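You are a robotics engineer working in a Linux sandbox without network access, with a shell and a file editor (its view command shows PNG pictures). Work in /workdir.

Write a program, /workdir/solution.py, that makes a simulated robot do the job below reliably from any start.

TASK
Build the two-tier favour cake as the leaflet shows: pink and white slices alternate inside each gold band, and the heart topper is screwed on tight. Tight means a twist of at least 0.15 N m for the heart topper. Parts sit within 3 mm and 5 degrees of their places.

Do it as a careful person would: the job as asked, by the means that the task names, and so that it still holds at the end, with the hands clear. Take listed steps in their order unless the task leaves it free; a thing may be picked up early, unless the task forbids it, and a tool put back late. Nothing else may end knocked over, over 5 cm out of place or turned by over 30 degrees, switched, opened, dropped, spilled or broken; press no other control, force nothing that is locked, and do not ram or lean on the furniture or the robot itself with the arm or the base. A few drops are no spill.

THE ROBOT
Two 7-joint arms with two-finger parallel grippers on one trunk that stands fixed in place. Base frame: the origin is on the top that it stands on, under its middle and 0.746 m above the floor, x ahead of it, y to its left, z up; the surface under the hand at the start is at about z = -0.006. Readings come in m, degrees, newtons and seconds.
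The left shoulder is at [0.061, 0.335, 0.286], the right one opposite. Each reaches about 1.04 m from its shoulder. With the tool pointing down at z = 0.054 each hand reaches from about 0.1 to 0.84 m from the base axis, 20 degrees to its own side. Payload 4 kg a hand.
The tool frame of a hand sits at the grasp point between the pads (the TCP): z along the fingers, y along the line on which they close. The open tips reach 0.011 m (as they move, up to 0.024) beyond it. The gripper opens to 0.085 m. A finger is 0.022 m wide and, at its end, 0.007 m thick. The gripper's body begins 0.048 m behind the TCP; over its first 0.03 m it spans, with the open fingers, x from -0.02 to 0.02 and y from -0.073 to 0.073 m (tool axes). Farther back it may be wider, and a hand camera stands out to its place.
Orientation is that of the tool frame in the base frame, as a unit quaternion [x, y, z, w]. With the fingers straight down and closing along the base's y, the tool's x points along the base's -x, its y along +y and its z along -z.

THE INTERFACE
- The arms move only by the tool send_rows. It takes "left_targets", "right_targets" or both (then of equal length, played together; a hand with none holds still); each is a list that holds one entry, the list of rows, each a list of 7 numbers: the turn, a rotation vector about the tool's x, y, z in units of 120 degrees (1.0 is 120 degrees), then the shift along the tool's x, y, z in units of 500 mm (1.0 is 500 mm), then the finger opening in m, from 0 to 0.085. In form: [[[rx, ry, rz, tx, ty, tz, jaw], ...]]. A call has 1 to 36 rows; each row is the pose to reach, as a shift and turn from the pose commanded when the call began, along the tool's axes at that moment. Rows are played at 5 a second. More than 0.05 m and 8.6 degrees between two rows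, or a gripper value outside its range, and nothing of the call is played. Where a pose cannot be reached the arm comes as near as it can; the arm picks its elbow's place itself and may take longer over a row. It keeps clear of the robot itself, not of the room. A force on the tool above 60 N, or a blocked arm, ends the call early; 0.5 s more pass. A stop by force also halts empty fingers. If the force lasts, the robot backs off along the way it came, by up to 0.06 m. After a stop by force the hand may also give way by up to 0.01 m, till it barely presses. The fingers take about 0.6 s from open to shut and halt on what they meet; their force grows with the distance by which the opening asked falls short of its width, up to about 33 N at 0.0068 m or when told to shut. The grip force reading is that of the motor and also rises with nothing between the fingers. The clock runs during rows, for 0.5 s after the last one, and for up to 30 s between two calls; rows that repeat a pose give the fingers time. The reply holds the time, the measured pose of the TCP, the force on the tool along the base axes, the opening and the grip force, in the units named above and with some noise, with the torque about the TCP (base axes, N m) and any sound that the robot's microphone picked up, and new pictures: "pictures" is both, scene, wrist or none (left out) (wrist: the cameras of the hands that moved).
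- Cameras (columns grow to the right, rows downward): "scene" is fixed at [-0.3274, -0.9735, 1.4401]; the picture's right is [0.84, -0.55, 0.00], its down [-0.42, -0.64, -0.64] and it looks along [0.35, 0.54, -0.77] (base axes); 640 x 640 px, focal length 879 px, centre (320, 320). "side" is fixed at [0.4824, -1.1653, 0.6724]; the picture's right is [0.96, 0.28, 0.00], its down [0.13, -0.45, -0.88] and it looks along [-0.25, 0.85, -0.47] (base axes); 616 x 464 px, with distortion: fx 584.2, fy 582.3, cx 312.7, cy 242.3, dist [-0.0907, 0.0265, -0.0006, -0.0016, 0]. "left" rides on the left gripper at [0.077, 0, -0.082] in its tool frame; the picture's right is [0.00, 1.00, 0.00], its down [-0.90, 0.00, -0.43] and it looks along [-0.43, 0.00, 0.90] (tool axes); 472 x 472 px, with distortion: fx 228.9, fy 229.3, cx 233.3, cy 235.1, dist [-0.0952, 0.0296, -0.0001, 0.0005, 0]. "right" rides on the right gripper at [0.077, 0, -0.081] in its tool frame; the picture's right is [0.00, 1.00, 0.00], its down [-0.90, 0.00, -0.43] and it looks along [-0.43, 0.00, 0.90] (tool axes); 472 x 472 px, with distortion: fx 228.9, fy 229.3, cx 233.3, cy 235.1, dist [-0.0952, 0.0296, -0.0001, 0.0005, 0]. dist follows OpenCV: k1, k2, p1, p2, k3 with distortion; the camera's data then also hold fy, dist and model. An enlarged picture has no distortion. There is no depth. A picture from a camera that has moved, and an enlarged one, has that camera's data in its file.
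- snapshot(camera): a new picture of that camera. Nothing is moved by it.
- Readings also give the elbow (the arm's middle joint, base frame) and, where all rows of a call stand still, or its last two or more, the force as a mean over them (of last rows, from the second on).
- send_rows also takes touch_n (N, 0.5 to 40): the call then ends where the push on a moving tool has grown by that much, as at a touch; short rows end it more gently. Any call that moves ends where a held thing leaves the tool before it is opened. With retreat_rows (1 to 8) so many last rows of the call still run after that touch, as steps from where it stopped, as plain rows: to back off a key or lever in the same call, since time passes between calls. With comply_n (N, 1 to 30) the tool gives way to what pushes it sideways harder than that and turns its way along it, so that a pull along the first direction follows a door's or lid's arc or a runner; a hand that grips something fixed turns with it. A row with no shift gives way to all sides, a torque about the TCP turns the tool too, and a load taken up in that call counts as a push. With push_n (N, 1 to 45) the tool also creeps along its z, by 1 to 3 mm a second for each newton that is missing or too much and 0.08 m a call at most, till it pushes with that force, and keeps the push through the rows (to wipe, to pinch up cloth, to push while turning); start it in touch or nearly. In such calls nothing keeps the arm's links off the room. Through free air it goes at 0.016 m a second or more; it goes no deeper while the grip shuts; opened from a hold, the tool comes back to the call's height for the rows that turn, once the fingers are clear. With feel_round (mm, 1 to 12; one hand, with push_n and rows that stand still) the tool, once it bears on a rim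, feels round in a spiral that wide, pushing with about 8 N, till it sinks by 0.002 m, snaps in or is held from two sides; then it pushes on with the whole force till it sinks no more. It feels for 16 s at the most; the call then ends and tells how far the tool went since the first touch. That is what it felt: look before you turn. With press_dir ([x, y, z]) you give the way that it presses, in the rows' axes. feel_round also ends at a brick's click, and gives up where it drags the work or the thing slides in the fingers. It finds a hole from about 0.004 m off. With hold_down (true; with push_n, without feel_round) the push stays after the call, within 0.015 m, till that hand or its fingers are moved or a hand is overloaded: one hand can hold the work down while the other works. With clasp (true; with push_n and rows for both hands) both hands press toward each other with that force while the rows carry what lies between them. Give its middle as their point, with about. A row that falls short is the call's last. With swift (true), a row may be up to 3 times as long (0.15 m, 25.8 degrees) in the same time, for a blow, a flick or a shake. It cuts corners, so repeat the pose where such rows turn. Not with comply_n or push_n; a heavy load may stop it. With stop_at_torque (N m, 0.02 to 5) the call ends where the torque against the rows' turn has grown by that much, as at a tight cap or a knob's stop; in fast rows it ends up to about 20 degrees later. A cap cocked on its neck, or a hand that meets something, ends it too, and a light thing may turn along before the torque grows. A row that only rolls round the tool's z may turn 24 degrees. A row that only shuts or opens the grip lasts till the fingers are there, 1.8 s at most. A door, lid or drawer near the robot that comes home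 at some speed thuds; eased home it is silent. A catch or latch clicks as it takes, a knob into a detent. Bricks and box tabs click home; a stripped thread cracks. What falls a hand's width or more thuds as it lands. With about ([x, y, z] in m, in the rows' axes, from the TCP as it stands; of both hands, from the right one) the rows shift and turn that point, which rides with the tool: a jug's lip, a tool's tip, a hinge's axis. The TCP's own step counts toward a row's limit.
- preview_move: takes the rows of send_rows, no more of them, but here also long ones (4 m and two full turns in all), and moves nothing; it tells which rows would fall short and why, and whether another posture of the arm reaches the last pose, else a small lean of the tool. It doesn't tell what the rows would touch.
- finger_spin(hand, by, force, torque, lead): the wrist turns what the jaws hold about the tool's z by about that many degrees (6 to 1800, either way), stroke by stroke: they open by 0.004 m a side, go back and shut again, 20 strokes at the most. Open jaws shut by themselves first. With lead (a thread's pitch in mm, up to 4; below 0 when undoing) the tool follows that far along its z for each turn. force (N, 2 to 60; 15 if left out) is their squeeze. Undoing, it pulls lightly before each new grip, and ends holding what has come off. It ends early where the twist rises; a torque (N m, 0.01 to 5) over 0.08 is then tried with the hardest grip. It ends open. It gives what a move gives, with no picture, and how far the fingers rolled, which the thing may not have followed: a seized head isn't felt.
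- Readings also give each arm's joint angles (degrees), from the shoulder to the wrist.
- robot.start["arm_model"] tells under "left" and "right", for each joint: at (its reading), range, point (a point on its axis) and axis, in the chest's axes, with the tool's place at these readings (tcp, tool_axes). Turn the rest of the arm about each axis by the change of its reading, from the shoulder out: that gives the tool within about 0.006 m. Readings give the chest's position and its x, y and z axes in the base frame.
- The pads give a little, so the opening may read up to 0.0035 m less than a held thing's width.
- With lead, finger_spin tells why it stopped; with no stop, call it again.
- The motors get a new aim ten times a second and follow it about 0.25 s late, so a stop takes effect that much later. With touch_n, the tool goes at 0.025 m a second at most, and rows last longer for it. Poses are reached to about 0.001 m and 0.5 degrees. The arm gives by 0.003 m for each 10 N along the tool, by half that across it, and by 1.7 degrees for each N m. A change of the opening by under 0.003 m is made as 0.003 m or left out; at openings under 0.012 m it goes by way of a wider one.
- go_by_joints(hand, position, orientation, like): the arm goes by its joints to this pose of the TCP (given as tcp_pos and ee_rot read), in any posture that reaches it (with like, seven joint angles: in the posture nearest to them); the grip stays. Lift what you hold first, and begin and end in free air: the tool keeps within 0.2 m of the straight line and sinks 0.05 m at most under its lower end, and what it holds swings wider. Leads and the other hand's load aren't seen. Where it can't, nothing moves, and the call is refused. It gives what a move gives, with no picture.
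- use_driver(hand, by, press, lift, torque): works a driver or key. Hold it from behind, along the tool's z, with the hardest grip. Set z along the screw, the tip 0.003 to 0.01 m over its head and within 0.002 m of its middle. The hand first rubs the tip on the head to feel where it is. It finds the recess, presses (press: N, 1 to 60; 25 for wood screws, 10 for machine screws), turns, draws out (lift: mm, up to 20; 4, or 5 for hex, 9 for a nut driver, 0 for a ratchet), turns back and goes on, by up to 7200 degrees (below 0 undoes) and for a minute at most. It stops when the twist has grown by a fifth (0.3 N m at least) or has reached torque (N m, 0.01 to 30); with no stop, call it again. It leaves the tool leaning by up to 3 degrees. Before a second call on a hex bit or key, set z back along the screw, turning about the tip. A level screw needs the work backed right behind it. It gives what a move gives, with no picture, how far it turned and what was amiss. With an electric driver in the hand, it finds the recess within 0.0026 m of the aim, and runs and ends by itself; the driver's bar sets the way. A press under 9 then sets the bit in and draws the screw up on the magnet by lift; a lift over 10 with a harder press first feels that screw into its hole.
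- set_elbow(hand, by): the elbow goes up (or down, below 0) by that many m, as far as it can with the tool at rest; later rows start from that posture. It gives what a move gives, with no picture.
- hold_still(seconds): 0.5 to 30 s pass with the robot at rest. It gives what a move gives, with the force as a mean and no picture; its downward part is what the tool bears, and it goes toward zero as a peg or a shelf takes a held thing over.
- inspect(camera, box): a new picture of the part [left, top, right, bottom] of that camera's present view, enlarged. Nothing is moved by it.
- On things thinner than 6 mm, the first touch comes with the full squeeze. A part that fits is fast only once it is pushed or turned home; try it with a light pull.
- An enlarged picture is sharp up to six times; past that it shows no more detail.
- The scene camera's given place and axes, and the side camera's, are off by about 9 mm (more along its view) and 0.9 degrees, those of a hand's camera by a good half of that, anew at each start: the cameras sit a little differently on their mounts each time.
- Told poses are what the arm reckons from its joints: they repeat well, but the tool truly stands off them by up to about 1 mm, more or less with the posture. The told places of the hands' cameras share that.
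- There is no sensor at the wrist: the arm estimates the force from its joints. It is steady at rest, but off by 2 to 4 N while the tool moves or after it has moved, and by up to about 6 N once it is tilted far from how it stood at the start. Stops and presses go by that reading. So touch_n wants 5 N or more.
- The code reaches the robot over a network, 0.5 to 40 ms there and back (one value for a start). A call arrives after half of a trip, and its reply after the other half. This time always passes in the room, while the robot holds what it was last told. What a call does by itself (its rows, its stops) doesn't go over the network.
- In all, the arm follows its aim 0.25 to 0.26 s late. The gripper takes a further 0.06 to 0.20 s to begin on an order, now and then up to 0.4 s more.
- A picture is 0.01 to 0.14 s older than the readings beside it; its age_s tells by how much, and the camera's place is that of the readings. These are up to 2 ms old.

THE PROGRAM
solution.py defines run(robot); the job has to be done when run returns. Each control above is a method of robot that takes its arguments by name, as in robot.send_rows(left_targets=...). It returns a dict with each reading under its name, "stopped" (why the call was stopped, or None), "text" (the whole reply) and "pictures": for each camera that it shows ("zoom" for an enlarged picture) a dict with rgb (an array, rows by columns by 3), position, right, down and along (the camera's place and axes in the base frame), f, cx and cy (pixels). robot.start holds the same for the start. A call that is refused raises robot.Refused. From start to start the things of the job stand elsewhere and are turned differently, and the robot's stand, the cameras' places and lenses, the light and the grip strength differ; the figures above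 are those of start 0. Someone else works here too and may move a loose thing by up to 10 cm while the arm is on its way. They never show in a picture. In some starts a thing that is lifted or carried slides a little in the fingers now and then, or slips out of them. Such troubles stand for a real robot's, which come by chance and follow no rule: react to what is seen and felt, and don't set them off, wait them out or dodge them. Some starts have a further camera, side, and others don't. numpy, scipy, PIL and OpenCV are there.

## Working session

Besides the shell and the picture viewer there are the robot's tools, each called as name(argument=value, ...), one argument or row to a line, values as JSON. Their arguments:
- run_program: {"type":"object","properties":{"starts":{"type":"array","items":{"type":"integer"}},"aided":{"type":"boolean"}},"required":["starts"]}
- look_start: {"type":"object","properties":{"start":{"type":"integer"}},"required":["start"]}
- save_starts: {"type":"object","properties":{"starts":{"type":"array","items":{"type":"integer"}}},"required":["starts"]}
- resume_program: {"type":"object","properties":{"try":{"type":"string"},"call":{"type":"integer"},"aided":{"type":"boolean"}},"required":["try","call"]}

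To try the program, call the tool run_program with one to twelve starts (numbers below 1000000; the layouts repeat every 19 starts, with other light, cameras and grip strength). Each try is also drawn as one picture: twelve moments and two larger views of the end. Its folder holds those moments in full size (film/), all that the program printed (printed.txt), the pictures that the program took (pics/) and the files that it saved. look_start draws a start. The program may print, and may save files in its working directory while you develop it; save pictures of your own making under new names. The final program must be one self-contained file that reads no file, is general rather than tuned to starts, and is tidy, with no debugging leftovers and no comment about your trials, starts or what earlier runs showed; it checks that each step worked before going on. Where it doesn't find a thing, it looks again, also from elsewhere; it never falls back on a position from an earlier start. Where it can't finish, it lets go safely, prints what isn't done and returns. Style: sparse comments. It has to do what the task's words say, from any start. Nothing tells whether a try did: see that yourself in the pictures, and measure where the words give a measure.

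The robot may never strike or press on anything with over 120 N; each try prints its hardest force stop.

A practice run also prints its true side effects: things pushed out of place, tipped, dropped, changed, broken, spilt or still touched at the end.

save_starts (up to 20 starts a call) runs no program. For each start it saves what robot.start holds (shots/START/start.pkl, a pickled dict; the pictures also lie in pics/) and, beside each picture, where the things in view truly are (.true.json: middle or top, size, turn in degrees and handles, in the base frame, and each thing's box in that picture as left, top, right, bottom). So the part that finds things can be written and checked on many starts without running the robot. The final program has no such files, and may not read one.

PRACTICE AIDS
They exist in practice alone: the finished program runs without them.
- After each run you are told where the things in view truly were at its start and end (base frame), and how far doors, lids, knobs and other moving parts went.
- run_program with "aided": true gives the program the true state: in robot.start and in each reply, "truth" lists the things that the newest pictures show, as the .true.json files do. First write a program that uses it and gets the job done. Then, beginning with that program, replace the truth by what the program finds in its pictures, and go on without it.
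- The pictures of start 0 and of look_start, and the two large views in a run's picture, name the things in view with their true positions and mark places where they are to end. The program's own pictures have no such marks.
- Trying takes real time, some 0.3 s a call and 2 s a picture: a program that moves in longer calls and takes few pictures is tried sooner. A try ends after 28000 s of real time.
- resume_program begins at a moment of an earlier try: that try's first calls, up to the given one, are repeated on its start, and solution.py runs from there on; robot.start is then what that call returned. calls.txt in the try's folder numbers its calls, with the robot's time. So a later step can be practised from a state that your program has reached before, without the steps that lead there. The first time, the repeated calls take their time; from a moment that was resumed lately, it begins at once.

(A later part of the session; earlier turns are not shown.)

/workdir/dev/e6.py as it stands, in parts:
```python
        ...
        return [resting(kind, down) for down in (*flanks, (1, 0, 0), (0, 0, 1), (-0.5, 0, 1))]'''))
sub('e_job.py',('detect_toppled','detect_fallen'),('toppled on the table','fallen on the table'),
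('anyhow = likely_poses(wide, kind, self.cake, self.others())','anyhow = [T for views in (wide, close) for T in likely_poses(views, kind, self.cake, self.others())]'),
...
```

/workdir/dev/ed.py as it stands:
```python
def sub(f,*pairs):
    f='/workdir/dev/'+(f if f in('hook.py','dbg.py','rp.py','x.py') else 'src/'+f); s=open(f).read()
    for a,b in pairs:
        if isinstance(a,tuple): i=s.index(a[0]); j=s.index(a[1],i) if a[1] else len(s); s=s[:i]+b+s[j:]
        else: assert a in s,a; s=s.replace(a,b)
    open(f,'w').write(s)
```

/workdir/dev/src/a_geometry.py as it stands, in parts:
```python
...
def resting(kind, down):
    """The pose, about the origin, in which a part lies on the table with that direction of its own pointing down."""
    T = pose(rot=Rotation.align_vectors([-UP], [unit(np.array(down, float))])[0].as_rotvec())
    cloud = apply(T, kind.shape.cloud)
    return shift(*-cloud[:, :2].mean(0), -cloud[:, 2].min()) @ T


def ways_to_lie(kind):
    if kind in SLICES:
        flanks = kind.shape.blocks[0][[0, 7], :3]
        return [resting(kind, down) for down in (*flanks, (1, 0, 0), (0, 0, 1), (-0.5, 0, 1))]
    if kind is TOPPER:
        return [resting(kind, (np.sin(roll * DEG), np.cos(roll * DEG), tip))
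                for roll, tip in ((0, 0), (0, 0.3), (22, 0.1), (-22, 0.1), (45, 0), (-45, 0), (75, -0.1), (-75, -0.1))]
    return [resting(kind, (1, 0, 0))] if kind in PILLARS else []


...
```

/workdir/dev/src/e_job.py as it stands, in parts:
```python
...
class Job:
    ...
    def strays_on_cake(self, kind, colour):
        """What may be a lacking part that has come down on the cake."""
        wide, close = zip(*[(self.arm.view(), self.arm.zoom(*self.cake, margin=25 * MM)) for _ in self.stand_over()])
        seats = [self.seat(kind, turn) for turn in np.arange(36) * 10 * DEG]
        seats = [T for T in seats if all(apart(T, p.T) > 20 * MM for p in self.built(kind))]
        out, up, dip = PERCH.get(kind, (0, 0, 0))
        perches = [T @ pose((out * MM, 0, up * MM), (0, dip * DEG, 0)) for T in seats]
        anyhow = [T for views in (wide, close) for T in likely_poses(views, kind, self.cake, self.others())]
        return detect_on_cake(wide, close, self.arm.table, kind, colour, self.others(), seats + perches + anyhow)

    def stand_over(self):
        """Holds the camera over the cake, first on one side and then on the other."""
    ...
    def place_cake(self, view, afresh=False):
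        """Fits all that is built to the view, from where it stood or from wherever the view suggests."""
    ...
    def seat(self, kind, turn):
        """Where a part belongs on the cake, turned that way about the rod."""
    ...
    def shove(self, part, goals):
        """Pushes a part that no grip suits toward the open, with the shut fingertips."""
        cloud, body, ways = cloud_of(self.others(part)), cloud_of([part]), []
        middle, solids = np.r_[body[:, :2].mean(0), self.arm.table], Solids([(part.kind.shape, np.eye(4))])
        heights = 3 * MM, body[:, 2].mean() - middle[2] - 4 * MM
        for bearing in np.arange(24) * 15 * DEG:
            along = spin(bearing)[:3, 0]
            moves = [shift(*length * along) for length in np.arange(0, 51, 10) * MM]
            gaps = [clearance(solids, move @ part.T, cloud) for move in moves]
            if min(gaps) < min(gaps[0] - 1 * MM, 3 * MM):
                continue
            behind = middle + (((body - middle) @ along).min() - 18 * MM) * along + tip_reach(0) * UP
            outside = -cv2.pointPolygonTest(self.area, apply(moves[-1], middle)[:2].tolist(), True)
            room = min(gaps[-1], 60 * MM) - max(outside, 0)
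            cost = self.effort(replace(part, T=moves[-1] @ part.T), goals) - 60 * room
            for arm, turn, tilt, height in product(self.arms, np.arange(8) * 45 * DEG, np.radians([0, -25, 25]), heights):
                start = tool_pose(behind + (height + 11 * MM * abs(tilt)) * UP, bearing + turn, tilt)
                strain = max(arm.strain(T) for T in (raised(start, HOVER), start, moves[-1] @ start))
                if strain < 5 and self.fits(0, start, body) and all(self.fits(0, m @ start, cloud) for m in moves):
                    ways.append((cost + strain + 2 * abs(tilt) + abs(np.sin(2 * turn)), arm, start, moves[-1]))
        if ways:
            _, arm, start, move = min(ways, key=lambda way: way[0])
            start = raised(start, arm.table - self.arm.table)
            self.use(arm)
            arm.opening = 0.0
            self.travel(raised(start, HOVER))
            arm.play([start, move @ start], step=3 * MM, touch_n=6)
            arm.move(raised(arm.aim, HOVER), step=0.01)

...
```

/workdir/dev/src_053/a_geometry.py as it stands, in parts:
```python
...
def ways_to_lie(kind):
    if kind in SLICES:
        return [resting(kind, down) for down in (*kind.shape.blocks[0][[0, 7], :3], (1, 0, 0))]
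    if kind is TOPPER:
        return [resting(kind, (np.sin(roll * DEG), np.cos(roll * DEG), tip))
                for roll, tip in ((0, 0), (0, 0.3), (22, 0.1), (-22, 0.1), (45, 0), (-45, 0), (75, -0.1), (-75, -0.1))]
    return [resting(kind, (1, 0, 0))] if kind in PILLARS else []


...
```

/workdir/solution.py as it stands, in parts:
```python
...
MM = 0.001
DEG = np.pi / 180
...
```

```bash
cd /workdir/dev; python - <<'E'
from ed import sub
sub('src/a_geometry.py', ('''        flanks = kind.shape.blocks[0][[0, 7], :3]
        return [resting(kind, down) for down in (*flanks, (1, 0, 0), (0, 0, 1), (-0.5, 0, 1))]
''','''        return [resting(kind, down) for down in (*kind.shape.blocks[0][[0, 7], :3], (1, 0, 0))]
'''))
E
cat ed.py; cat inj.py; cat hook.py; cat lg.sh; cat src/c_arm.py src/d_plan.py
```

```text
def sub(f,*pairs):
    f='/workdir/dev/'+(f if f in('hook.py','dbg.py','rp.py','x.py') else 'src/'+f); s=open(f).read()
    for a,b in pairs:
        if isinstance(a,tuple): i=s.index(a[0]); j=s.index(a[1],i) if a[1] else len(s); s=s[:i]+b+s[j:]
        else: assert a in s,a; s=s.replace(a,b)
    open(f,'w').write(s)
_J=[None]; _D=dict(left=None,n=0); PATIENCE=7; _MAX[:]=[1100,4500]
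_ji=Job.__init__
def _ji2(s,robot):
    _ji(s,robot); _J[0]=s; _D['rng']=r=np.random.default_rng(int(robot.start['pictures']['scene']['rgb'].sum())); _D['at']=set(r.choice(23,4,replace=False).tolist())
Job.__init__=_ji2
_pick=Job.pick
def _pick2(s,part,grip):
    _D['left']=None; _pick(s,part,grip)
    if _D['n'] in _D['at']: _D['left']=int(_D['rng'].integers(8,42))
    _D['n']+=1
Job.pick=_pick2
_ga=Spy.__getattr__
def _send(s,**kw):
    key=[k for k in kw if 'targets' in k][0]; rows=kw[key][0]; job=_J[0]
    if job and job.held and _D['left'] is not None and 'push_n' not in kw:
        i=_D['left']
        if i<len(rows):
            _D['left']=None; f=_ga(s,'send_rows')
            f(**{key:[rows[:i]+[r[:6]+[job.arm.width+0.012] for r in rows[i:i+2]]]}); rep=dict(f(**{key:[[[0.0]*7]*2]})); rep['stopped']='released'
            say('CHECK RELEASE',job.held,'row',i,(np.array(rep[key[:-7]+'tcp_pos'])-job.cake[0].T[:3,3])*1e3); return rep
        _D['left']-=len(rows)
    return _ga(s,'send_rows')(**kw)
Spy.send_rows=_send
_fit=fit; _REC=open('fits.pkl','wb'); _LAST={}
def _ser(ps): return [(p.kind.name,p.T,p.colour,p.match) for p in ps]
def fit(views,parts,others,spread,reaches,frame=None,*more):
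    import sys; who=sys._getframe(1).f_code.co_name.replace('fit_resting','measure')
    T0=parts[0].T; v=views[0]
    if who not in('detect','refresh','detect_lying','detect_leaning','detect_on_cake') and _LAST.get('v') is not v:
        _pk.dump(dict(n=_N[0],who=who.replace('fit_held','measure_held'),view={k:x for k,x in vars(v).items() if k not in('image','gripper')},width=_LAST['w'],parts=_ser(parts),others=_ser(others)),_REC); _REC.flush()
    out=_fit(views,parts,others,spread,reaches,frame,*more)
    if who not in('detect','refresh','detect_lying','detect_leaning','detect_on_cake'): _LAST['v']=v
    if who not in('detect','refresh','detect_lying','detect_leaning','detect_on_cake','fit_held','look_over','follow_turn') and not (who=='measure' and _LAST.get('v2') is v):
        D=inv(frame)@parts[0].T@inv(T0)@frame if frame is not None else shift(*-T0[:3,3])@parts[0].T@inv(T0)@shift(*T0[:3,3])
        say(' ',who,parts[0],'at',parts[0].T[:3,3]*1e3,'d',pp(D),'m %.2f s %.2f'%out[:2]); (out[0]<0.65 or parts[0].leans()) and show(views[0],parts,f'{who} {out[0]:.2f}',others)
    _LAST['v2']=v
    return out
_vi=View.__init__
def _vinit(s,picture,mount,eye,opening): _LAST['w']=opening; _vi(s,picture,mount,eye,opening)
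View.__init__=_vinit
_mh=Job.measure_held
def _mh2(s):
    H=s.H; _LAST['v']=None
    try: return _mh(s)
    finally:
        v=_LAST['v']
        if v:
            D=s.H@inv(H); p=replace(s.held,T=v.tool@s.H); m=_fit([v],[replace(p)],s.cake if p.kind in BANDS else [],(0,)*6,(1,)); big=np.linalg.norm(D[:3,3])>1.8*MM or np.linalg.norm(rotvec(D))>1.8*DEG
            say('  held',p,'d',pp(D),'m %.2f s %.2f'%m,'SLIDE'*bool(big))
            if big or m[0]<0.75: show(v,[p],f'held {m[0]:.2f}',s.cake)
Job.measure_held=_mh2
def _ti(s,msg): Exception.__init__(s,msg); say('TROUBLE',msg)
Trouble.__init__=_ti
def _wrap(cls,name,after):
    f=getattr(cls,name)
    def g(self,*a,**k):
        r=f(self,*a,**k); after(self,r,*a,**k); return r
    setattr(cls,name,g)
def _pl(self,p,*a,**k):
    if p: say('PLAN',p.part,p.arm.name,'from',p.start[:2,3]*1e3,'to',p.goal[:3,3]*1e3,round(heading(p.goal)/DEG),'facing',round(heading(p.grip.G)/DEG),'tilt',round(p.grip.tilt/DEG),'cost %.1f'%p.cost)
    else: say('NO PLAN',a[0],a[0].T[:2,3]*1e3)
_wrap(Job,'plan',_pl)
_wrap(Arm,'set_jaws',lambda s,r,w:say('  jaws',round(w*1e3,1),round(s.width*1e3,1),s.reading('gripper_force'),s.reading('wrist_force')))
def _py(s,r,path,**k):
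    if k.get('touch_n') or r: say('  guarded',bool(r),'err',(s.T[:3,3]-path[-1][:3,3])*1e3,s.reading('wrist_force'))
_wrap(Arm,'play',_py)
_wrap(Arm,'unwind',lambda s,r:say('  UNWIND',s.reading('joint angles'),s.T[:3,3]*1e3))
_le=Arm.lift_elbow
def _le2(s):
    j,T=s.reading('joint angles'),s.T; n=_N[0]; _le(s); n!=_N[0] and say('  elbow',j.round(),s.reading('joint angles').round())
Arm.lift_elbow=_le2
_wrap(Job,'twist',lambda s,r,a,*x,**k:say('  twist',round(a/DEG),bool(r),'tw %.1f'%(s.arm.polar(s.arm.T)[2]/DEG),'M %.2f'%s.arm.reading('ft_torque')[2],'F',s.arm.reading('wrist_force'),'w %.1f'%(s.arm.width*1e3)))
_wrap(Job,'tighten',lambda s,r:say('CHECK tight'))
_acc=Job.accept
def _acc2(s,p):
    D=inv(s.nearest_seat(p))@p.T; r=_acc(s,p); say('CHECK'*(not r),'seated',p,pp(D)); return r
Job.accept=_acc2
def _st(s,r,view,*a):
    for p in r: say('CHECK stray',p,pp(p.T),'%.2f'%p.match)
_wrap(Job,'strays',_st)
_doc=detect_on_cake
def detect_on_cake(wide,close,table,kind,colour,cake,hints):
    _pk.dump(dict(views=[({k:x for k,x in vars(v).items() if k not in('image','gripper')},v.image.astype(np.float16)) for v in (*wide,*close)],kind=kind.name,colour=colour,cake=_ser(cake),hints=hints),open(f'oncake{_N[0]}.pkl','wb'))
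    r=_doc(wide,close,table,kind,colour,cake,hints); say('CHECK oncake',colour,kind.name,*[pp(p.T)+' %.2f'%p.match for p in r]); return r
_fl=Job.feel_level
def _fl2(s): t=s.arm.table; _fl(s); say('level',s.arm.name,'%.1f %.1f'%(t*1e3,s.arm.table*1e3))
Job.feel_level=_fl2
def _lo(s,r,plate,parts):
    o=[]
    for p in (plate,*parts): D=inv(s.nearest_seat(p))@p.T; o.append('%.1f/%.1f/%.1f m%.2f'%(np.hypot(*D[:2,3])*1e3,D[2,3]*1e3,(heading(D) if p.kind.period else lean(D))/DEG,p.match))
    say('OVER',' | '.join(o))
_wrap(Job,'look_over',_lo)
_wrap(Job,'shove',lambda s,r,p,g:say('CHECK shoved',p))
_wrap(Job,'follow_turn',lambda s,r,v:say('OVER turned %.1f'%(s.turned/DEG)))
_wrap(Job,'nudge',lambda s,r,p:say('CHECK nudged'))
_wrap(Job,'reseat',lambda s,r,p:say('CHECK reseated',p))
def save_state(job):
    _pk.dump(dict(n=_N[0],arm=job.arm.name,arms=[{k:v for k,v in vars(a).items() if k not in('robot',)} for a in job.arms],
      rest={k:v for k,v in vars(job).items() if k not in('robot','arms','arm','loose','cake') and (k=='area' or isinstance(v,(int,float,bool,str)))},
      loose=[(p.kind.name,p.T,p.colour,p.match) for p in job.loose],cake=[(p.kind.name,p.T,p.colour,p.match) for p in job.cake]),open(f'state{_N[0]}.pkl','wb')); say('STATE',_N[0],len(job.loose),len(job.cake))
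def load_state(robot,f):
    d=_pk.load(open(f,'rb')); job=Job.__new__(Job); job.robot=robot; job.held=None; job.tried=Counter(); job.came_from=[]; job.cake_lost=job.tight=False; job.tries=0; job.turned=0.0; job.held_width=0; job.H=np.eye(4); _N[0]=d['n']; job.arms=[]; vars(job).update(d['rest'])
    for v in d['arms']:
        a=Arm.__new__(Arm); vars(a).update(v); a.robot=robot; job.arms.append(a)
    job.arm=[a for a in job.arms if a.name==d['arm']][0]; K={k.name:k for k in KINDS}
    job.loose=[Part(K[n],*r) for n,*r in d['loose']]; job.cake=[Part(K[n],*r) for n,*r in d['cake']]
    return job
_wrap(Job,'add',lambda s,r,*a,**k:save_state(s))
def _sv(s,r):
    for a in s.arms: say(a.name,a.eye[:3,3]*1e3,rotvec(a.eye)*1e3,round(a.table*1e3,1))
    say('lacking',[(k.name,c) for k,c in STOCK if s.lacking(k,c)]); save_state(s)
_wrap(Job,'survey',_sv)
_run=run
def run(robot):
    try: _run(Spy(robot))
    except Trouble as e: print(e)
    except _Limit: print('LIMIT')
    except Exception as e:
        import traceback; say('CRASH',traceback.format_exc()[-900:]); print('CRASH',repr(e)[:100])
    say('END'); say('real',round(_os.stat('log.txt').st_mtime-_T0),'cpu',round(_tm.process_time()))
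#!/bin/bash
# lg.sh run [from to]: digest, or the log between two calls
if [ -n "$2" ]; then awk -F'[][]' -v a=$2 -v b=$3 '$2>=a&&$2<=b' /workdir/runs/$1/log.txt | grep -v STOP | sed 's/  */ /g; s/-0\. /0 /g; s/\. / /g' | cut -c1-${W:-130}; exit; fi
for d in /workdir/runs/$1*; do echo "== $(basename $d) $(grep STATE $d/log.txt | tail -1) $(tail -1 $d/log.txt)"; grep -E "TROUBLE|SLIDE|NO PLAN|TEXT|CRASH|lacking \[\(|CHECK|OVER" $d/log.txt | grep -v -E "can: row 1$|SLIDE|NO PLAN red" | sed 's/  */ /g; s/the force on the tool changed.*/touch/; s/; the commanded.*//' | cut -c1-170 | head -${H:-12}; done


# ---------------------------------------------------------------- arms

OPEN = 85 * MM
WRIST = (0, 0, -0.31)
UPPER_ARM = 0.421
REST_JOINTS = [-55, 12, -10, 95, 0, 73, 45]
TIGHTEST_FOLD = 0.26  # from the wrist to the shoulder
NO_FLIP = 0.35  # from the wrist to an elbow straight over the shoulder, where the arm may flip round


class Trouble(Exception):
    """A step that did not work."""


def tool_pose(point, facing, tilt=0.0):
    """Fingers down and the camera side toward facing; a tilt leans the wrist away from that side."""
    return shift(*point) @ spin(facing - np.pi) @ pose(rot=(0, np.pi + tilt, 0))


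def from_above(tool):
    return tool[2, 2] < -0.52 and abs(tool[2, 1]) < 0.3


def raised(T, by):
    return shift(z=by) @ T


def between(A, B, step, turn=8 * DEG):
    """Poses on the straight way from A to B, without A."""
    D = inv(A) @ B
    count = int(max(np.linalg.norm(D[:3, 3]) / step, np.linalg.norm(rotvec(D)) / turn)) + 1
    return [A @ pose(D[:3, 3] * k / count, rotvec(D) * k / count) for k in range(1, count + 1)]


class Arm:
    def __init__(self, robot, name):
        self.robot, self.name, self.side = robot, name, 1 if name == "left" else -1
        start, model = robot.start, robot.start["arm_model"][name]
        self.shoulder = np.add(model["point"][1], start["chest position"])
        self.note(start)
        self.aim = self.T
        self.lens = start["pictures"][name]
        tool = pose(self.T[:3, 3], Rotation.from_matrix(np.transpose(model["tool_axes"])).as_rotvec())
        self.mount = inv(tool) @ camera_pose(self.lens)
        self.eye, self.table, self.opening = np.eye(4), -6 * MM, OPEN
        self.rest = tool_pose((0.33, 0.6 * self.side, 0.3), 0)

    def note(self, reply):
        self.reply = reply
        self.T = pose(self.reading("tcp_pos"), Rotation.from_quat(self.reading("ee_rot")).as_rotvec())
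        self.width = float(self.reading("grip_width"))

    def reading(self, name):
        return np.array(self.reply[f"{self.name}_{name}"])

    def polar(self, T):
        """Distance and bearing of a tool pose from the shoulder, and the wrist's twist there."""
        x, y = T[:2, 3] - self.shoulder[:2]
        bearing = np.arctan2(y, x)
        near = -self.side * self.reading("joint angles")[6] * DEG if T is self.aim else 0.0
        return np.array([np.hypot(x, y), bearing, near + wrap(heading(T) - bearing - near)])

    def route(self, A, B, height):
        """Up from A, round the shoulder at that height without winding the wrist past its end, and down to B."""
        a, b = self.polar(A), self.polar(B)
        upright = [shift(z=-T[2, 3]) @ spin(-heading(T)) @ shift(*-T[:2, 3]) @ T for T in (A, B)]
        tilt = rotvec(inv(upright[0]) @ upright[1])
        z0, z1 = max(A[2, 3], height), max(B[2, 3], height)
        count = 2 + int(np.abs(b - a) @ (12, 6, 1.6))
        path = []
        for k in np.linspace(0, 1, count):
            radius, bearing, twist = a + k * (b - a)
            x, y = self.shoulder[:2] + radius * np.array([np.cos(bearing), np.sin(bearing)])
            T = shift(x, y, z0 + k * (z1 - z0)) @ spin(bearing + twist) @ upright[0] @ pose(rot=k * tilt)
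            out, across, z = apply(spin(-bearing), apply(T, WRIST) - self.shoulder)
            cramped = max(TIGHTEST_FOLD ** 2 - z ** 2, NO_FLIP ** 2 - (UPPER_ARM - z) ** 2) - across ** 2
            wider = max(np.sqrt(cramped) - out, 0) if cramped > 0 and 0 < k < 1 else 0
            path.append(shift(wider * np.cos(bearing), wider * np.sin(bearing)) @ T)
        return path + [B]

    def rows(self, start, path):
        rows, last = [], np.zeros(3)
        for D in (inv(start) @ T for T in path):
            turn = rotvec(D)
            last = min(turn, turn - 2 * np.pi * unit(turn + 1e-12), key=lambda t: np.linalg.norm(t - last))
            rows.append([float(v) for v in (*last / (120 * DEG), *D[:3, 3] / 0.5, self.opening)])
        return {f"{self.name}_targets": [rows]}

    def reaches(self, path):
        return "fall short" not in self.robot.preview_move(**self.rows(self.aim, path))["text"]

    def strain(self, T):
        """How awkward a tool pose is for this arm; 10 or more if it is out of the question."""
        wrist = apply(T, WRIST) - self.shoulder
        x, y, z = apply(T, ((0.097, 0, -0.082), (-0.055, 0, -0.082), (0, 0.076, -0.05), (0, -0.076, -0.05))).T
        excess = [(abs(self.polar(T)[2]) / DEG - 120) / 17,
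                  (TIGHTEST_FOLD + 0.01 - np.linalg.norm(wrist)) / 0.008,
                  (np.linalg.norm(wrist) - 0.6) / 0.035,
                  (NO_FLIP + 0.03 - np.linalg.norm(wrist - UPPER_ARM * UP)) / 0.03,
                  (-self.side * T[1, 3] - 0.02) / 0.12,
                  ((x - 0.35 * z - np.maximum(abs(y) - 0.3, 0)).max() - 0.46) / 0.035,  # the leaflet stands ahead
                  (0.095 - np.hypot(x - self.shoulder[0], abs(y) - abs(self.shoulder[1])).min()) / 0.005,
                  (0.12 - T[0, 3]) / 0.05]
        return (np.maximum(excess, 0) ** 2).sum()

    def flipped(self):
        """Whether the shoulder or the wrist has swung over into its mirror posture."""
        shoulder, wrist = self.reading("joint angles")[[0, 4]]
        return max(abs(shoulder + self.side * self.polar(self.T)[1] / DEG), abs(wrist)) > 100

    def lift_elbow(self):
        """Brings the elbow back toward the upright plane through shoulder and wrist."""
        across = unit(np.cross(UP, apply(self.T, WRIST) - self.shoulder))
        if abs((self.reading("elbow") - self.shoulder) @ across) > 0.07:
            with suppress(self.robot.Refused):
                self.note(self.robot.set_elbow(hand=self.name, by=0.3))
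                self.aim = self.T

    def unwind(self):
        """Goes to rest, and there into the plain posture."""
        self.play(self.route(self.aim, self.rest, self.rest[2, 3]), step=0.03)
        with suppress(self.robot.Refused):
            self.note(self.robot.go_by_joints(hand=self.name, position=self.rest[:3, 3].tolist(), like=REST_JOINTS,
                                              orientation=Rotation.from_matrix(self.rest[:3, :3]).as_quat().tolist()))
            self.aim = self.T

    def play(self, path, step=0.04, turn=8 * DEG, rest=1, **options):
        """Follows the path; returns why it was stopped on the way, if it was."""
        poses = [T for A, B in zip([self.aim] + path, path) for T in between(A, B, step, turn)] + path[-1:] * rest
        while poses:
            far = [i for i, T in enumerate(poses) if np.linalg.norm(rotvec(inv(self.aim) @ T)) > 160 * DEG]
            count = min([36, len(poses)] + far * ("push_n" not in options))
            self.note(self.robot.send_rows(**self.rows(self.aim, poses[:count]), **options))
            if self.reply["stopped"]:
                self.aim = self.T
                return self.reply["stopped"]
            self.aim, poses = poses[count - 1], poses[count:]
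        # The joints stick a little, so one reading is only partly trusted to show a lasting offset.
        error = inv(self.aim) @ self.T
        trust = 0.4 if np.linalg.norm(error[:3, 3]) < 2.5 * MM else 0.9
        self.aim = self.aim @ pose(trust * error[:3, 3], 0.4 * rotvec(error))
        return None

    def expect(self, goal, stop):
        if stop or np.linalg.norm(self.T[:3, 3] - goal[:3, 3]) > 6 * MM:
            self.aim = self.T
            raise Trouble(f"the {self.name} hand did not get there ({stop or 'out of reach'})")

    def move(self, *path, **options):
        self.expect(path[-1], self.play(list(path), **options))

    def ease(self, goal, step, force):
        """Goes there gently, and on after a touch as long as that gains way; tells how much is left."""
        left = np.inf
        for _ in range(5):
            if not self.play([goal], step=step, touch_n=force):
                return 0.0
            left, before = np.linalg.norm(self.T[:3, 3] - goal[:3, 3]), left
            if left < 2 * MM or left > before - 1 * MM:
                break
        return left

    def set_jaws(self, opening):
        self.opening = float(np.clip(opening, 0, OPEN))
        self.note(self.robot.send_rows(**self.rows(self.aim, [self.aim] * 2)))

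    def view(self):
        return View(self.robot.snapshot(camera=self.name)["pictures"][self.name], self.mount, self.eye, self.width)

    def zoom(self, *parts, margin=8 * MM):
        """An enlarged view that holds these parts."""
        wide = View(self.lens, self.mount, self.eye, self.width)
        wide.tool = self.T
        wide.aim(self.mount @ self.eye)
        points = np.vstack([apply(p.T, p.kind.shape.cloud) for p in parts])
        uv = np.clip(wide.project(points), 0, wide.size)
        half = min(max(np.ptp(uv, axis=0).max() / 2 + margin * wide.scale(points.mean(0)), 40), wide.size.min() / 2)
        middle = np.clip((uv.min(0) + uv.max(0)) / 2, half, wide.size - half)
        reply = self.robot.inspect(camera=self.name, box=[int(v) for v in (*middle - half, *middle + half)])
        return View(reply["pictures"]["zoom"], self.mount, self.eye, self.width)


# ---------------------------------------------------------------- grips

@dataclass
class Handle:
    """Where a kind of part is taken: its width there, how low the pads may go, and how far aside."""
    width: float
    floor: float
    tilts: tuple
    facings: tuple = (0,)
    aside: float = 0.0
    cost: float = 0.0


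TILTS = (0, -10, 10, -18, 18, -27, 27, -36, 36, -45, 45, -54, 54, -72, 72, -90, 90)
ROSE_FACINGS = tuple(np.arange(16) * 22.5)
HANDLES = {
    LARGE_SLICE: [Handle(18.6 * MM, 45 * MM, TILTS, ROSE_FACINGS)],
    SMALL_SLICE: [Handle(16 * MM, 35 * MM, TILTS, ROSE_FACINGS)],
    LONG_PILLAR: [Handle(23 * MM, 45 * MM, TILTS)],
    SHORT_PILLAR: [Handle(23 * MM, 15 * MM, TILTS)],
    PLATE: [Handle(23 * MM, 10.5 * MM, TILTS[:7])],
    LARGE_BAND: [Handle(2 * MM, 7.5 * MM, TILTS[:5], (0, 180), LARGE_BAND.radius)],
    SMALL_BAND: [Handle(2 * MM, 5 * MM, TILTS[:11], (0, 180), SMALL_BAND.radius)],
    TOPPER: [Handle(6 * MM, 26 * MM, TILTS, (0, 180)), Handle(34 * MM, 28 * MM, TILTS[1:], (90, 270), cost=1),
             Handle(26 * MM, 2.5 * MM, (57.5, *TILTS[11:]), (45, 67, 90, 112, 135, 225, 247, 270, 292, 315))],
}
ROOM_TO_LEAVE = 5 * MM


@dataclass(eq=False)
class Grip:
    G: np.ndarray  # the tool in the part's frame
    width: float
    tilt: float
    cost: float


@cache
def grips(kind):
    """The hand tilts about the pad's lowest corner, which moves in under the handle as it does."""
    found = []
    for handle in HANDLES[kind]:
        for facing, tilt in product(np.radians(handle.facings), np.radians(handle.tilts)):
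            corner, inward = np.sign(tilt) * 11 * MM, 11.5 * MM * abs(tilt)
            if kind not in SLICES and 40 * DEG < abs(tilt):  # so that the tips clear the table when the part lies
                inward = min(inward, (20 - 22 * np.cos(tilt)) * MM)
            G = (tool_pose((0, handle.aside, handle.floor), facing) @ shift(x=np.sign(tilt) * inward - corner)
                 @ pose(rot=(0, tilt, 0)) @ shift(corner, 0, -tip_reach(handle.width)))
            cost = handle.cost + min((tilt / (25 * DEG)) ** 2, 4)
            if kind in SLICES:
                G = shift(x=3 * MM * np.cos(facing) ** 2 * max(1 - abs(tilt) / (30 * DEG), 0)) @ G
                cost += 2.5 * np.sin(facing) ** 2 + 0.5 * (np.cos(facing) < 0)
            found.append(Grip(G, handle.width, tilt, cost))
    return found


def cloud_of(parts):
    return np.vstack([np.zeros((0, 3))] + [apply(p.T, p.kind.shape.cloud) for p in parts])


def clearance(solids, T, cloud):
    """The gap between solids, held at pose T, and a cloud of points."""
    near = cloud[np.linalg.norm(cloud[:, :2] - T[:2, 3], axis=1) < 0.2]
    return solids.distance(apply(inv(T), near)).min() if len(near) else 1.0


@cache
def hand_solids(opening):
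    return Solids([(hand_shape(opening), np.eye(4))])


def alike_poses(part):
    """The poses that put a part in the very same space."""
    poses = [part.T]
    if part.kind in PILLARS and part.lies():
        poses.append(part.T @ pose((0, 0, part.kind.height), (np.pi, 0, 0)))
    return poses if part.kind.period else [T @ spin(a) for T in poses for a in np.arange(24) * 15 * DEG]


@dataclass
class Plan:
    cost: float
    arm: Arm
    grip: Grip
    part: Part
    start: np.ndarray
    goal: np.ndarrayTraceback (most recent call last):
  File "<stdin>", line 2, in <module>
  File "/workdir/dev/ed.py", line 2, in sub
    f='/workdir/dev/'+(f if f in('hook.py','dbg.py','rp.py','x.py') else 'src/'+f); s=open(f).read()
                                                                                      ~~~~^^^
FileNotFoundError: [Errno 2] No such file or directory: '/workdir/dev/src/src/a_geometry.py'
```

```bash
cd /workdir/dev; python - <<'E'
from ed import sub
sub('a_geometry.py', ('''        flanks = kind.shape.blocks[0][[0, 7], :3]
        return [resting(kind, down) for down in (*flanks, (1, 0, 0), (0, 0, 1), (-0.5, 0, 1))]
''','''        return [resting(kind, down) for down in (*kind.shape.blocks[0][[0, 7], :3], (1, 0, 0))]
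'''))
E
grep -n -E "pillar" ../runs/054_start113/log.txt | grep -E "seated|RELEASE|TROUBLE|oncake" | cut -c1-200; cat t5.py; ls ../runs | tail -30
```

```text
26:[54] CHECK RELEASE white long pillar row 1 [ -0.2  -6.5 227.8]
48:[97] CHECK oncake white long pillar [255.8  99.7   7.7] [ 0.  0. 30.] 0.83
49:[97]  seated white long pillar [1.7 2.4 0.6] [ 0.   0.  32.8]
245:[351]  seated pink short pillar [-0.1 -0.2  0.3] [ -0.  -0. -45.]
exec(open('t4.py').read().split("if __name__")[0])
from multiprocessing import Pool
def one(a):
    r,n=a; run=f'054_start{r}'; ns=[int(f.split('state')[1][:-4]) for f in glob.glob(f'../runs/{run}/state*.pkl')]; job=state(run,max(k for k in ns if k<=n))
    w,c,kind,col,cake,loose=c54(r,n); V=search_views(run,n,job); out=[]; loose=[p for p in loose if not p.lies()]
    for i,v in enumerate(V):
        t=time.time(); F=detect_fallen(v,cake[0].T[2,3],kind,col,loose+cake,job.area)
        if F: out.append(f'{r} {n} v{i} {time.time()-t:.0f}s '+' | '.join('%s L%d %.2f'%((p.T[:3,3]*1e3).round(),lean(p.T)/DEG,p.match) for p in F))
    return '\n'.join(out)
with Pool(2) as pool: print(*pool.map(one,[(111,241),(116,138),(116,195),(116,313)],1),sep='\n')
job=state('054_start111',281); part=[q for q in job.loose if q.lies()][0]
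job.use=lambda a:print('use',a.name); job.travel=lambda T:print('travel',pp(T))
for a in job.arms: a.play=lambda p,**k:print('push',(p[1][:3,3]-p[0][:3,3])*1e3); a.move=lambda *p,**k:0
t=time.time(); job.shove(part,job.free_spots(part,job.free_seats(part.kind,part.colour))[:8]); print(time.time()-t)
050_start92
050_start93
050_start94
050_start95
051_start100
051_start101
051_start102
051_start103
051_start104
051_start105
051_start106
051_start107
051_start96
051_start97
051_start98
051_start99
052_start106
053_start106
054_start108
054_start109
054_start110
054_start111
054_start112
054_start113
054_start114
054_start115
054_start116
054_start117
054_start118
054_start119
```

```bash
cd /workdir/dev; grep -n -A3 "def ways_to_lie" src/a_geometry.py; sed -n 26,70p ../runs/054_start113/log.txt | cut -c1-170
```

```text
285:def ways_to_lie(kind):
286-    if kind in SLICES:
287-        return [resting(kind, down) for down in (*kind.shape.blocks[0][[0, 7], :3], (1, 0, 0))]
288-    if kind is TOPPER:
[54] CHECK RELEASE white long pillar row 1 [ -0.2  -6.5 227.8]
[54]   guarded True err [0.3 0.2 0. ] [-0.4  0.4 -1.4]
[54] TROUBLE the right hand did not get there (released)
[55]   jaws 5.0 6.0 0.1 [-0.2  0.5 -1.2]
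[57] TEXT right hand out of reach, approached as far as the arm can: row 1
[57]   elbow [ 20.  17. -44. 115.   1.  28.  26.] [ 32.  14. -29. 115. -11.  28.  38.]
[62]   strays white long pillar at [520.4 -32.2   2.4] d [-0.   0.3 -0.2] [-0.  -0.  -0.4] m 0.41 s 0.81
[62] CHECK stray white long pillar [520.4 -32.2   2.4] [-47.3  82.3  46. ] 0.41
[65]   strays white long pillar at [542.7 169.5   2.4] d [ 0.3  0.4 -0.3] [-0.9 -0.2 -1.2] m 0.47 s 1.00
[65] CHECK stray white long pillar [542.7 169.5   2.4] [ 60.2  78.6 -57. ] 0.47
[75]   strays white long pillar at [534.3 235.7   3.3] d [-0.5  1.4  0.7] [ 2.9 -0.1  0.5] m 0.36 s 1.00
[76]   strays white long pillar at [540.1 235.6   5.3] d [-2.   1.4  2.8] [2.8 0.  2.3] m 0.48 s 1.00
[76] CHECK stray white long pillar [534.3 235.7   3.3] [-64.5  66.7  69.8] 0.36
[76] CHECK stray white long pillar [540.1 235.6   5.3] [-69.2  66.1  72.4] 0.48
[79]   strays white long pillar at [541.8 267.6   4.3] d [-1.2 -1.2  2. ] [-3.2  0.4 -2.5] m 0.53 s 1.00
[79] CHECK stray white long pillar [541.8 267.6   4.3] [ 74.6  65.5 -75. ] 0.53
[80] TEXT left hand out of reach, approached as far as the arm can: row 1
[80]   elbow [-23.  25. -52.  99.  13.  73. 133.] [ -6.  19. -26. 100.   3.  72. 145.]
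[83]   strays white long pillar at [551.9 101.6   3.1] d [-0.1  0.2  0.3] [-0.2  0.   0.2] m 0.69 s 0.78
[83] CHECK stray white long pillar [551.9 101.6   3.1] [-72.3  74.1  65.7] 0.69
[90]   strays white long pillar at [541.4 266.6   3.7] d [-0.6 -1.   1.2] [-2.8  0.4 -2. ] m 0.57 s 1.00
[90] CHECK stray white long pillar [541.4 266.6   3.7] [ 74.2  62.1 -78.2] 0.57
[97] CHECK oncake white long pillar [255.8  99.7   7.7] [ 0.  0. 30.] 0.83
[97]  seated white long pillar [1.7 2.4 0.6] [ 0.   0.  32.8]
[97] STATE 97 19 2
[98] PLAN gold large band left from [ 379.1 -120.5] to [254.   97.3   3.6] -168 facing 0 tilt 0 cost 0.0
[101]   measure gold large band at [ 379.4 -120.4   -8.3] d [ 0.2  0.1 -0.3] [-0. -0.  0.] m 1.00 s 0.73
[103]   measure gold large band at [ 379.4 -120.5   -8.4] d [ 0.  -0.1 -0.1] [-0. -0.  0.] m 0.99 s 0.49
[104]   guarded False err [ 0.2  0.2 -0.2] [ 0.8 -0.2  0.3]
[105]   jaws 0.0 3.2 29.2 [ 0.8 -0.1  0.4]
[107]   held gold large band d [-0.2 -0.3  0.1] [-0.  -0.   0.3] m 1.00 s 0.34 
[110]   held gold large band d [-0.   0.   0.1] [0. 0. 0.] m 0.99 s 0.33 
[111]   place_cake white cake board at [254.1  98.   -9.5] d [ 0.1  0.7 -0.1] [-0. -0. -0.] m 0.49 s 0.52
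[111]   place_cake white cake board at [254.8  97.8  -9.4] d [-2.2  0.5 -0. ] [-0. -0.  0.] m 0.47 s 0.51
[111]   place_cake white cake board at [255.   99.9  -9.1] d [-0.5 -0.1  0.3] [ 0.  0. -0.] m 0.73 s 0.50
[111]   measure_cake white cake board at [254.9  99.8  -8.9] d [-0.  -0.1  0.2] [0. 0. 0.] m 0.93 s 0.39
[113]   guarded False err [ 0.  -0.3  0.8] [0.3 0.9 0.1]
[114]   guarded False err [-0.1 -0.7  0.5] [-1.6  0.7  1.7]
[115]   jaws 8.2 8.0 0.0 [ 0.5  0.4 -1. ]
[118]   measure gold large band at [255.   98.6   5.1] d [ 0.1 -1.2  0.4] [-0. -0.  0.] m 1.00 s 0.73
[119]   place_cake white cake board at [255.5  99.9  -9.2] d [0.6 0.1 0.1] [ 0. -0. -0.] m 0.73 s 0.61
[119]   measure_cake white cake board at [255.5 100.1  -9.2] d [0.  0.2 0.1] [-0. -0. -0.] m 0.82 s 0.42
[119]  seated gold large band [-0.5 -1.5  0.7] [   0.   -0. -165.]
[119] STATE 119 18 3
[120] PLAN white large slice left from [438.9 401.9] to [219.  139.2   7.8] 132 facing 45 tilt 0 cost 2.5
```

```bash
cd /workdir/dev; python - <<'E'
from ed import sub
sub('e_job.py', ('''for _ in self.stand_over()])
        seats = [self.seat(kind, turn) for turn in np.arange(36)''','''for _ in self.stand_over()])
        self.place_cake(close[-1])
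        seats = [self.seat(kind, turn) for turn in np.arange(36)'''),
('''            for arm, turn, tilt, height in product(self.arms, np.arange(8) * 45 * DEG, np.radians([0, -25, 25]), heights):''',
 '''            for arm, turn, tilt, height in product(self.arms, np.arange(8) * 45 * DEG, tilts, heights):'''),
('''        heights = 3 * MM, body[:, 2].mean() - middle[2] - 4 * MM
''','''        tilts, heights = np.radians([0, -25, 25]), (3 * MM, body[:, 2].mean() - middle[2] - 4 * MM)
'''))
E
python build.py; python lint.py; awk 'length>120' ../solution.py | head; python build.py dbg.py hook.py inj.py; cp -r src src_055
```

```text
1950 lines
unused def __str__
attrs set()
2110 lines
```

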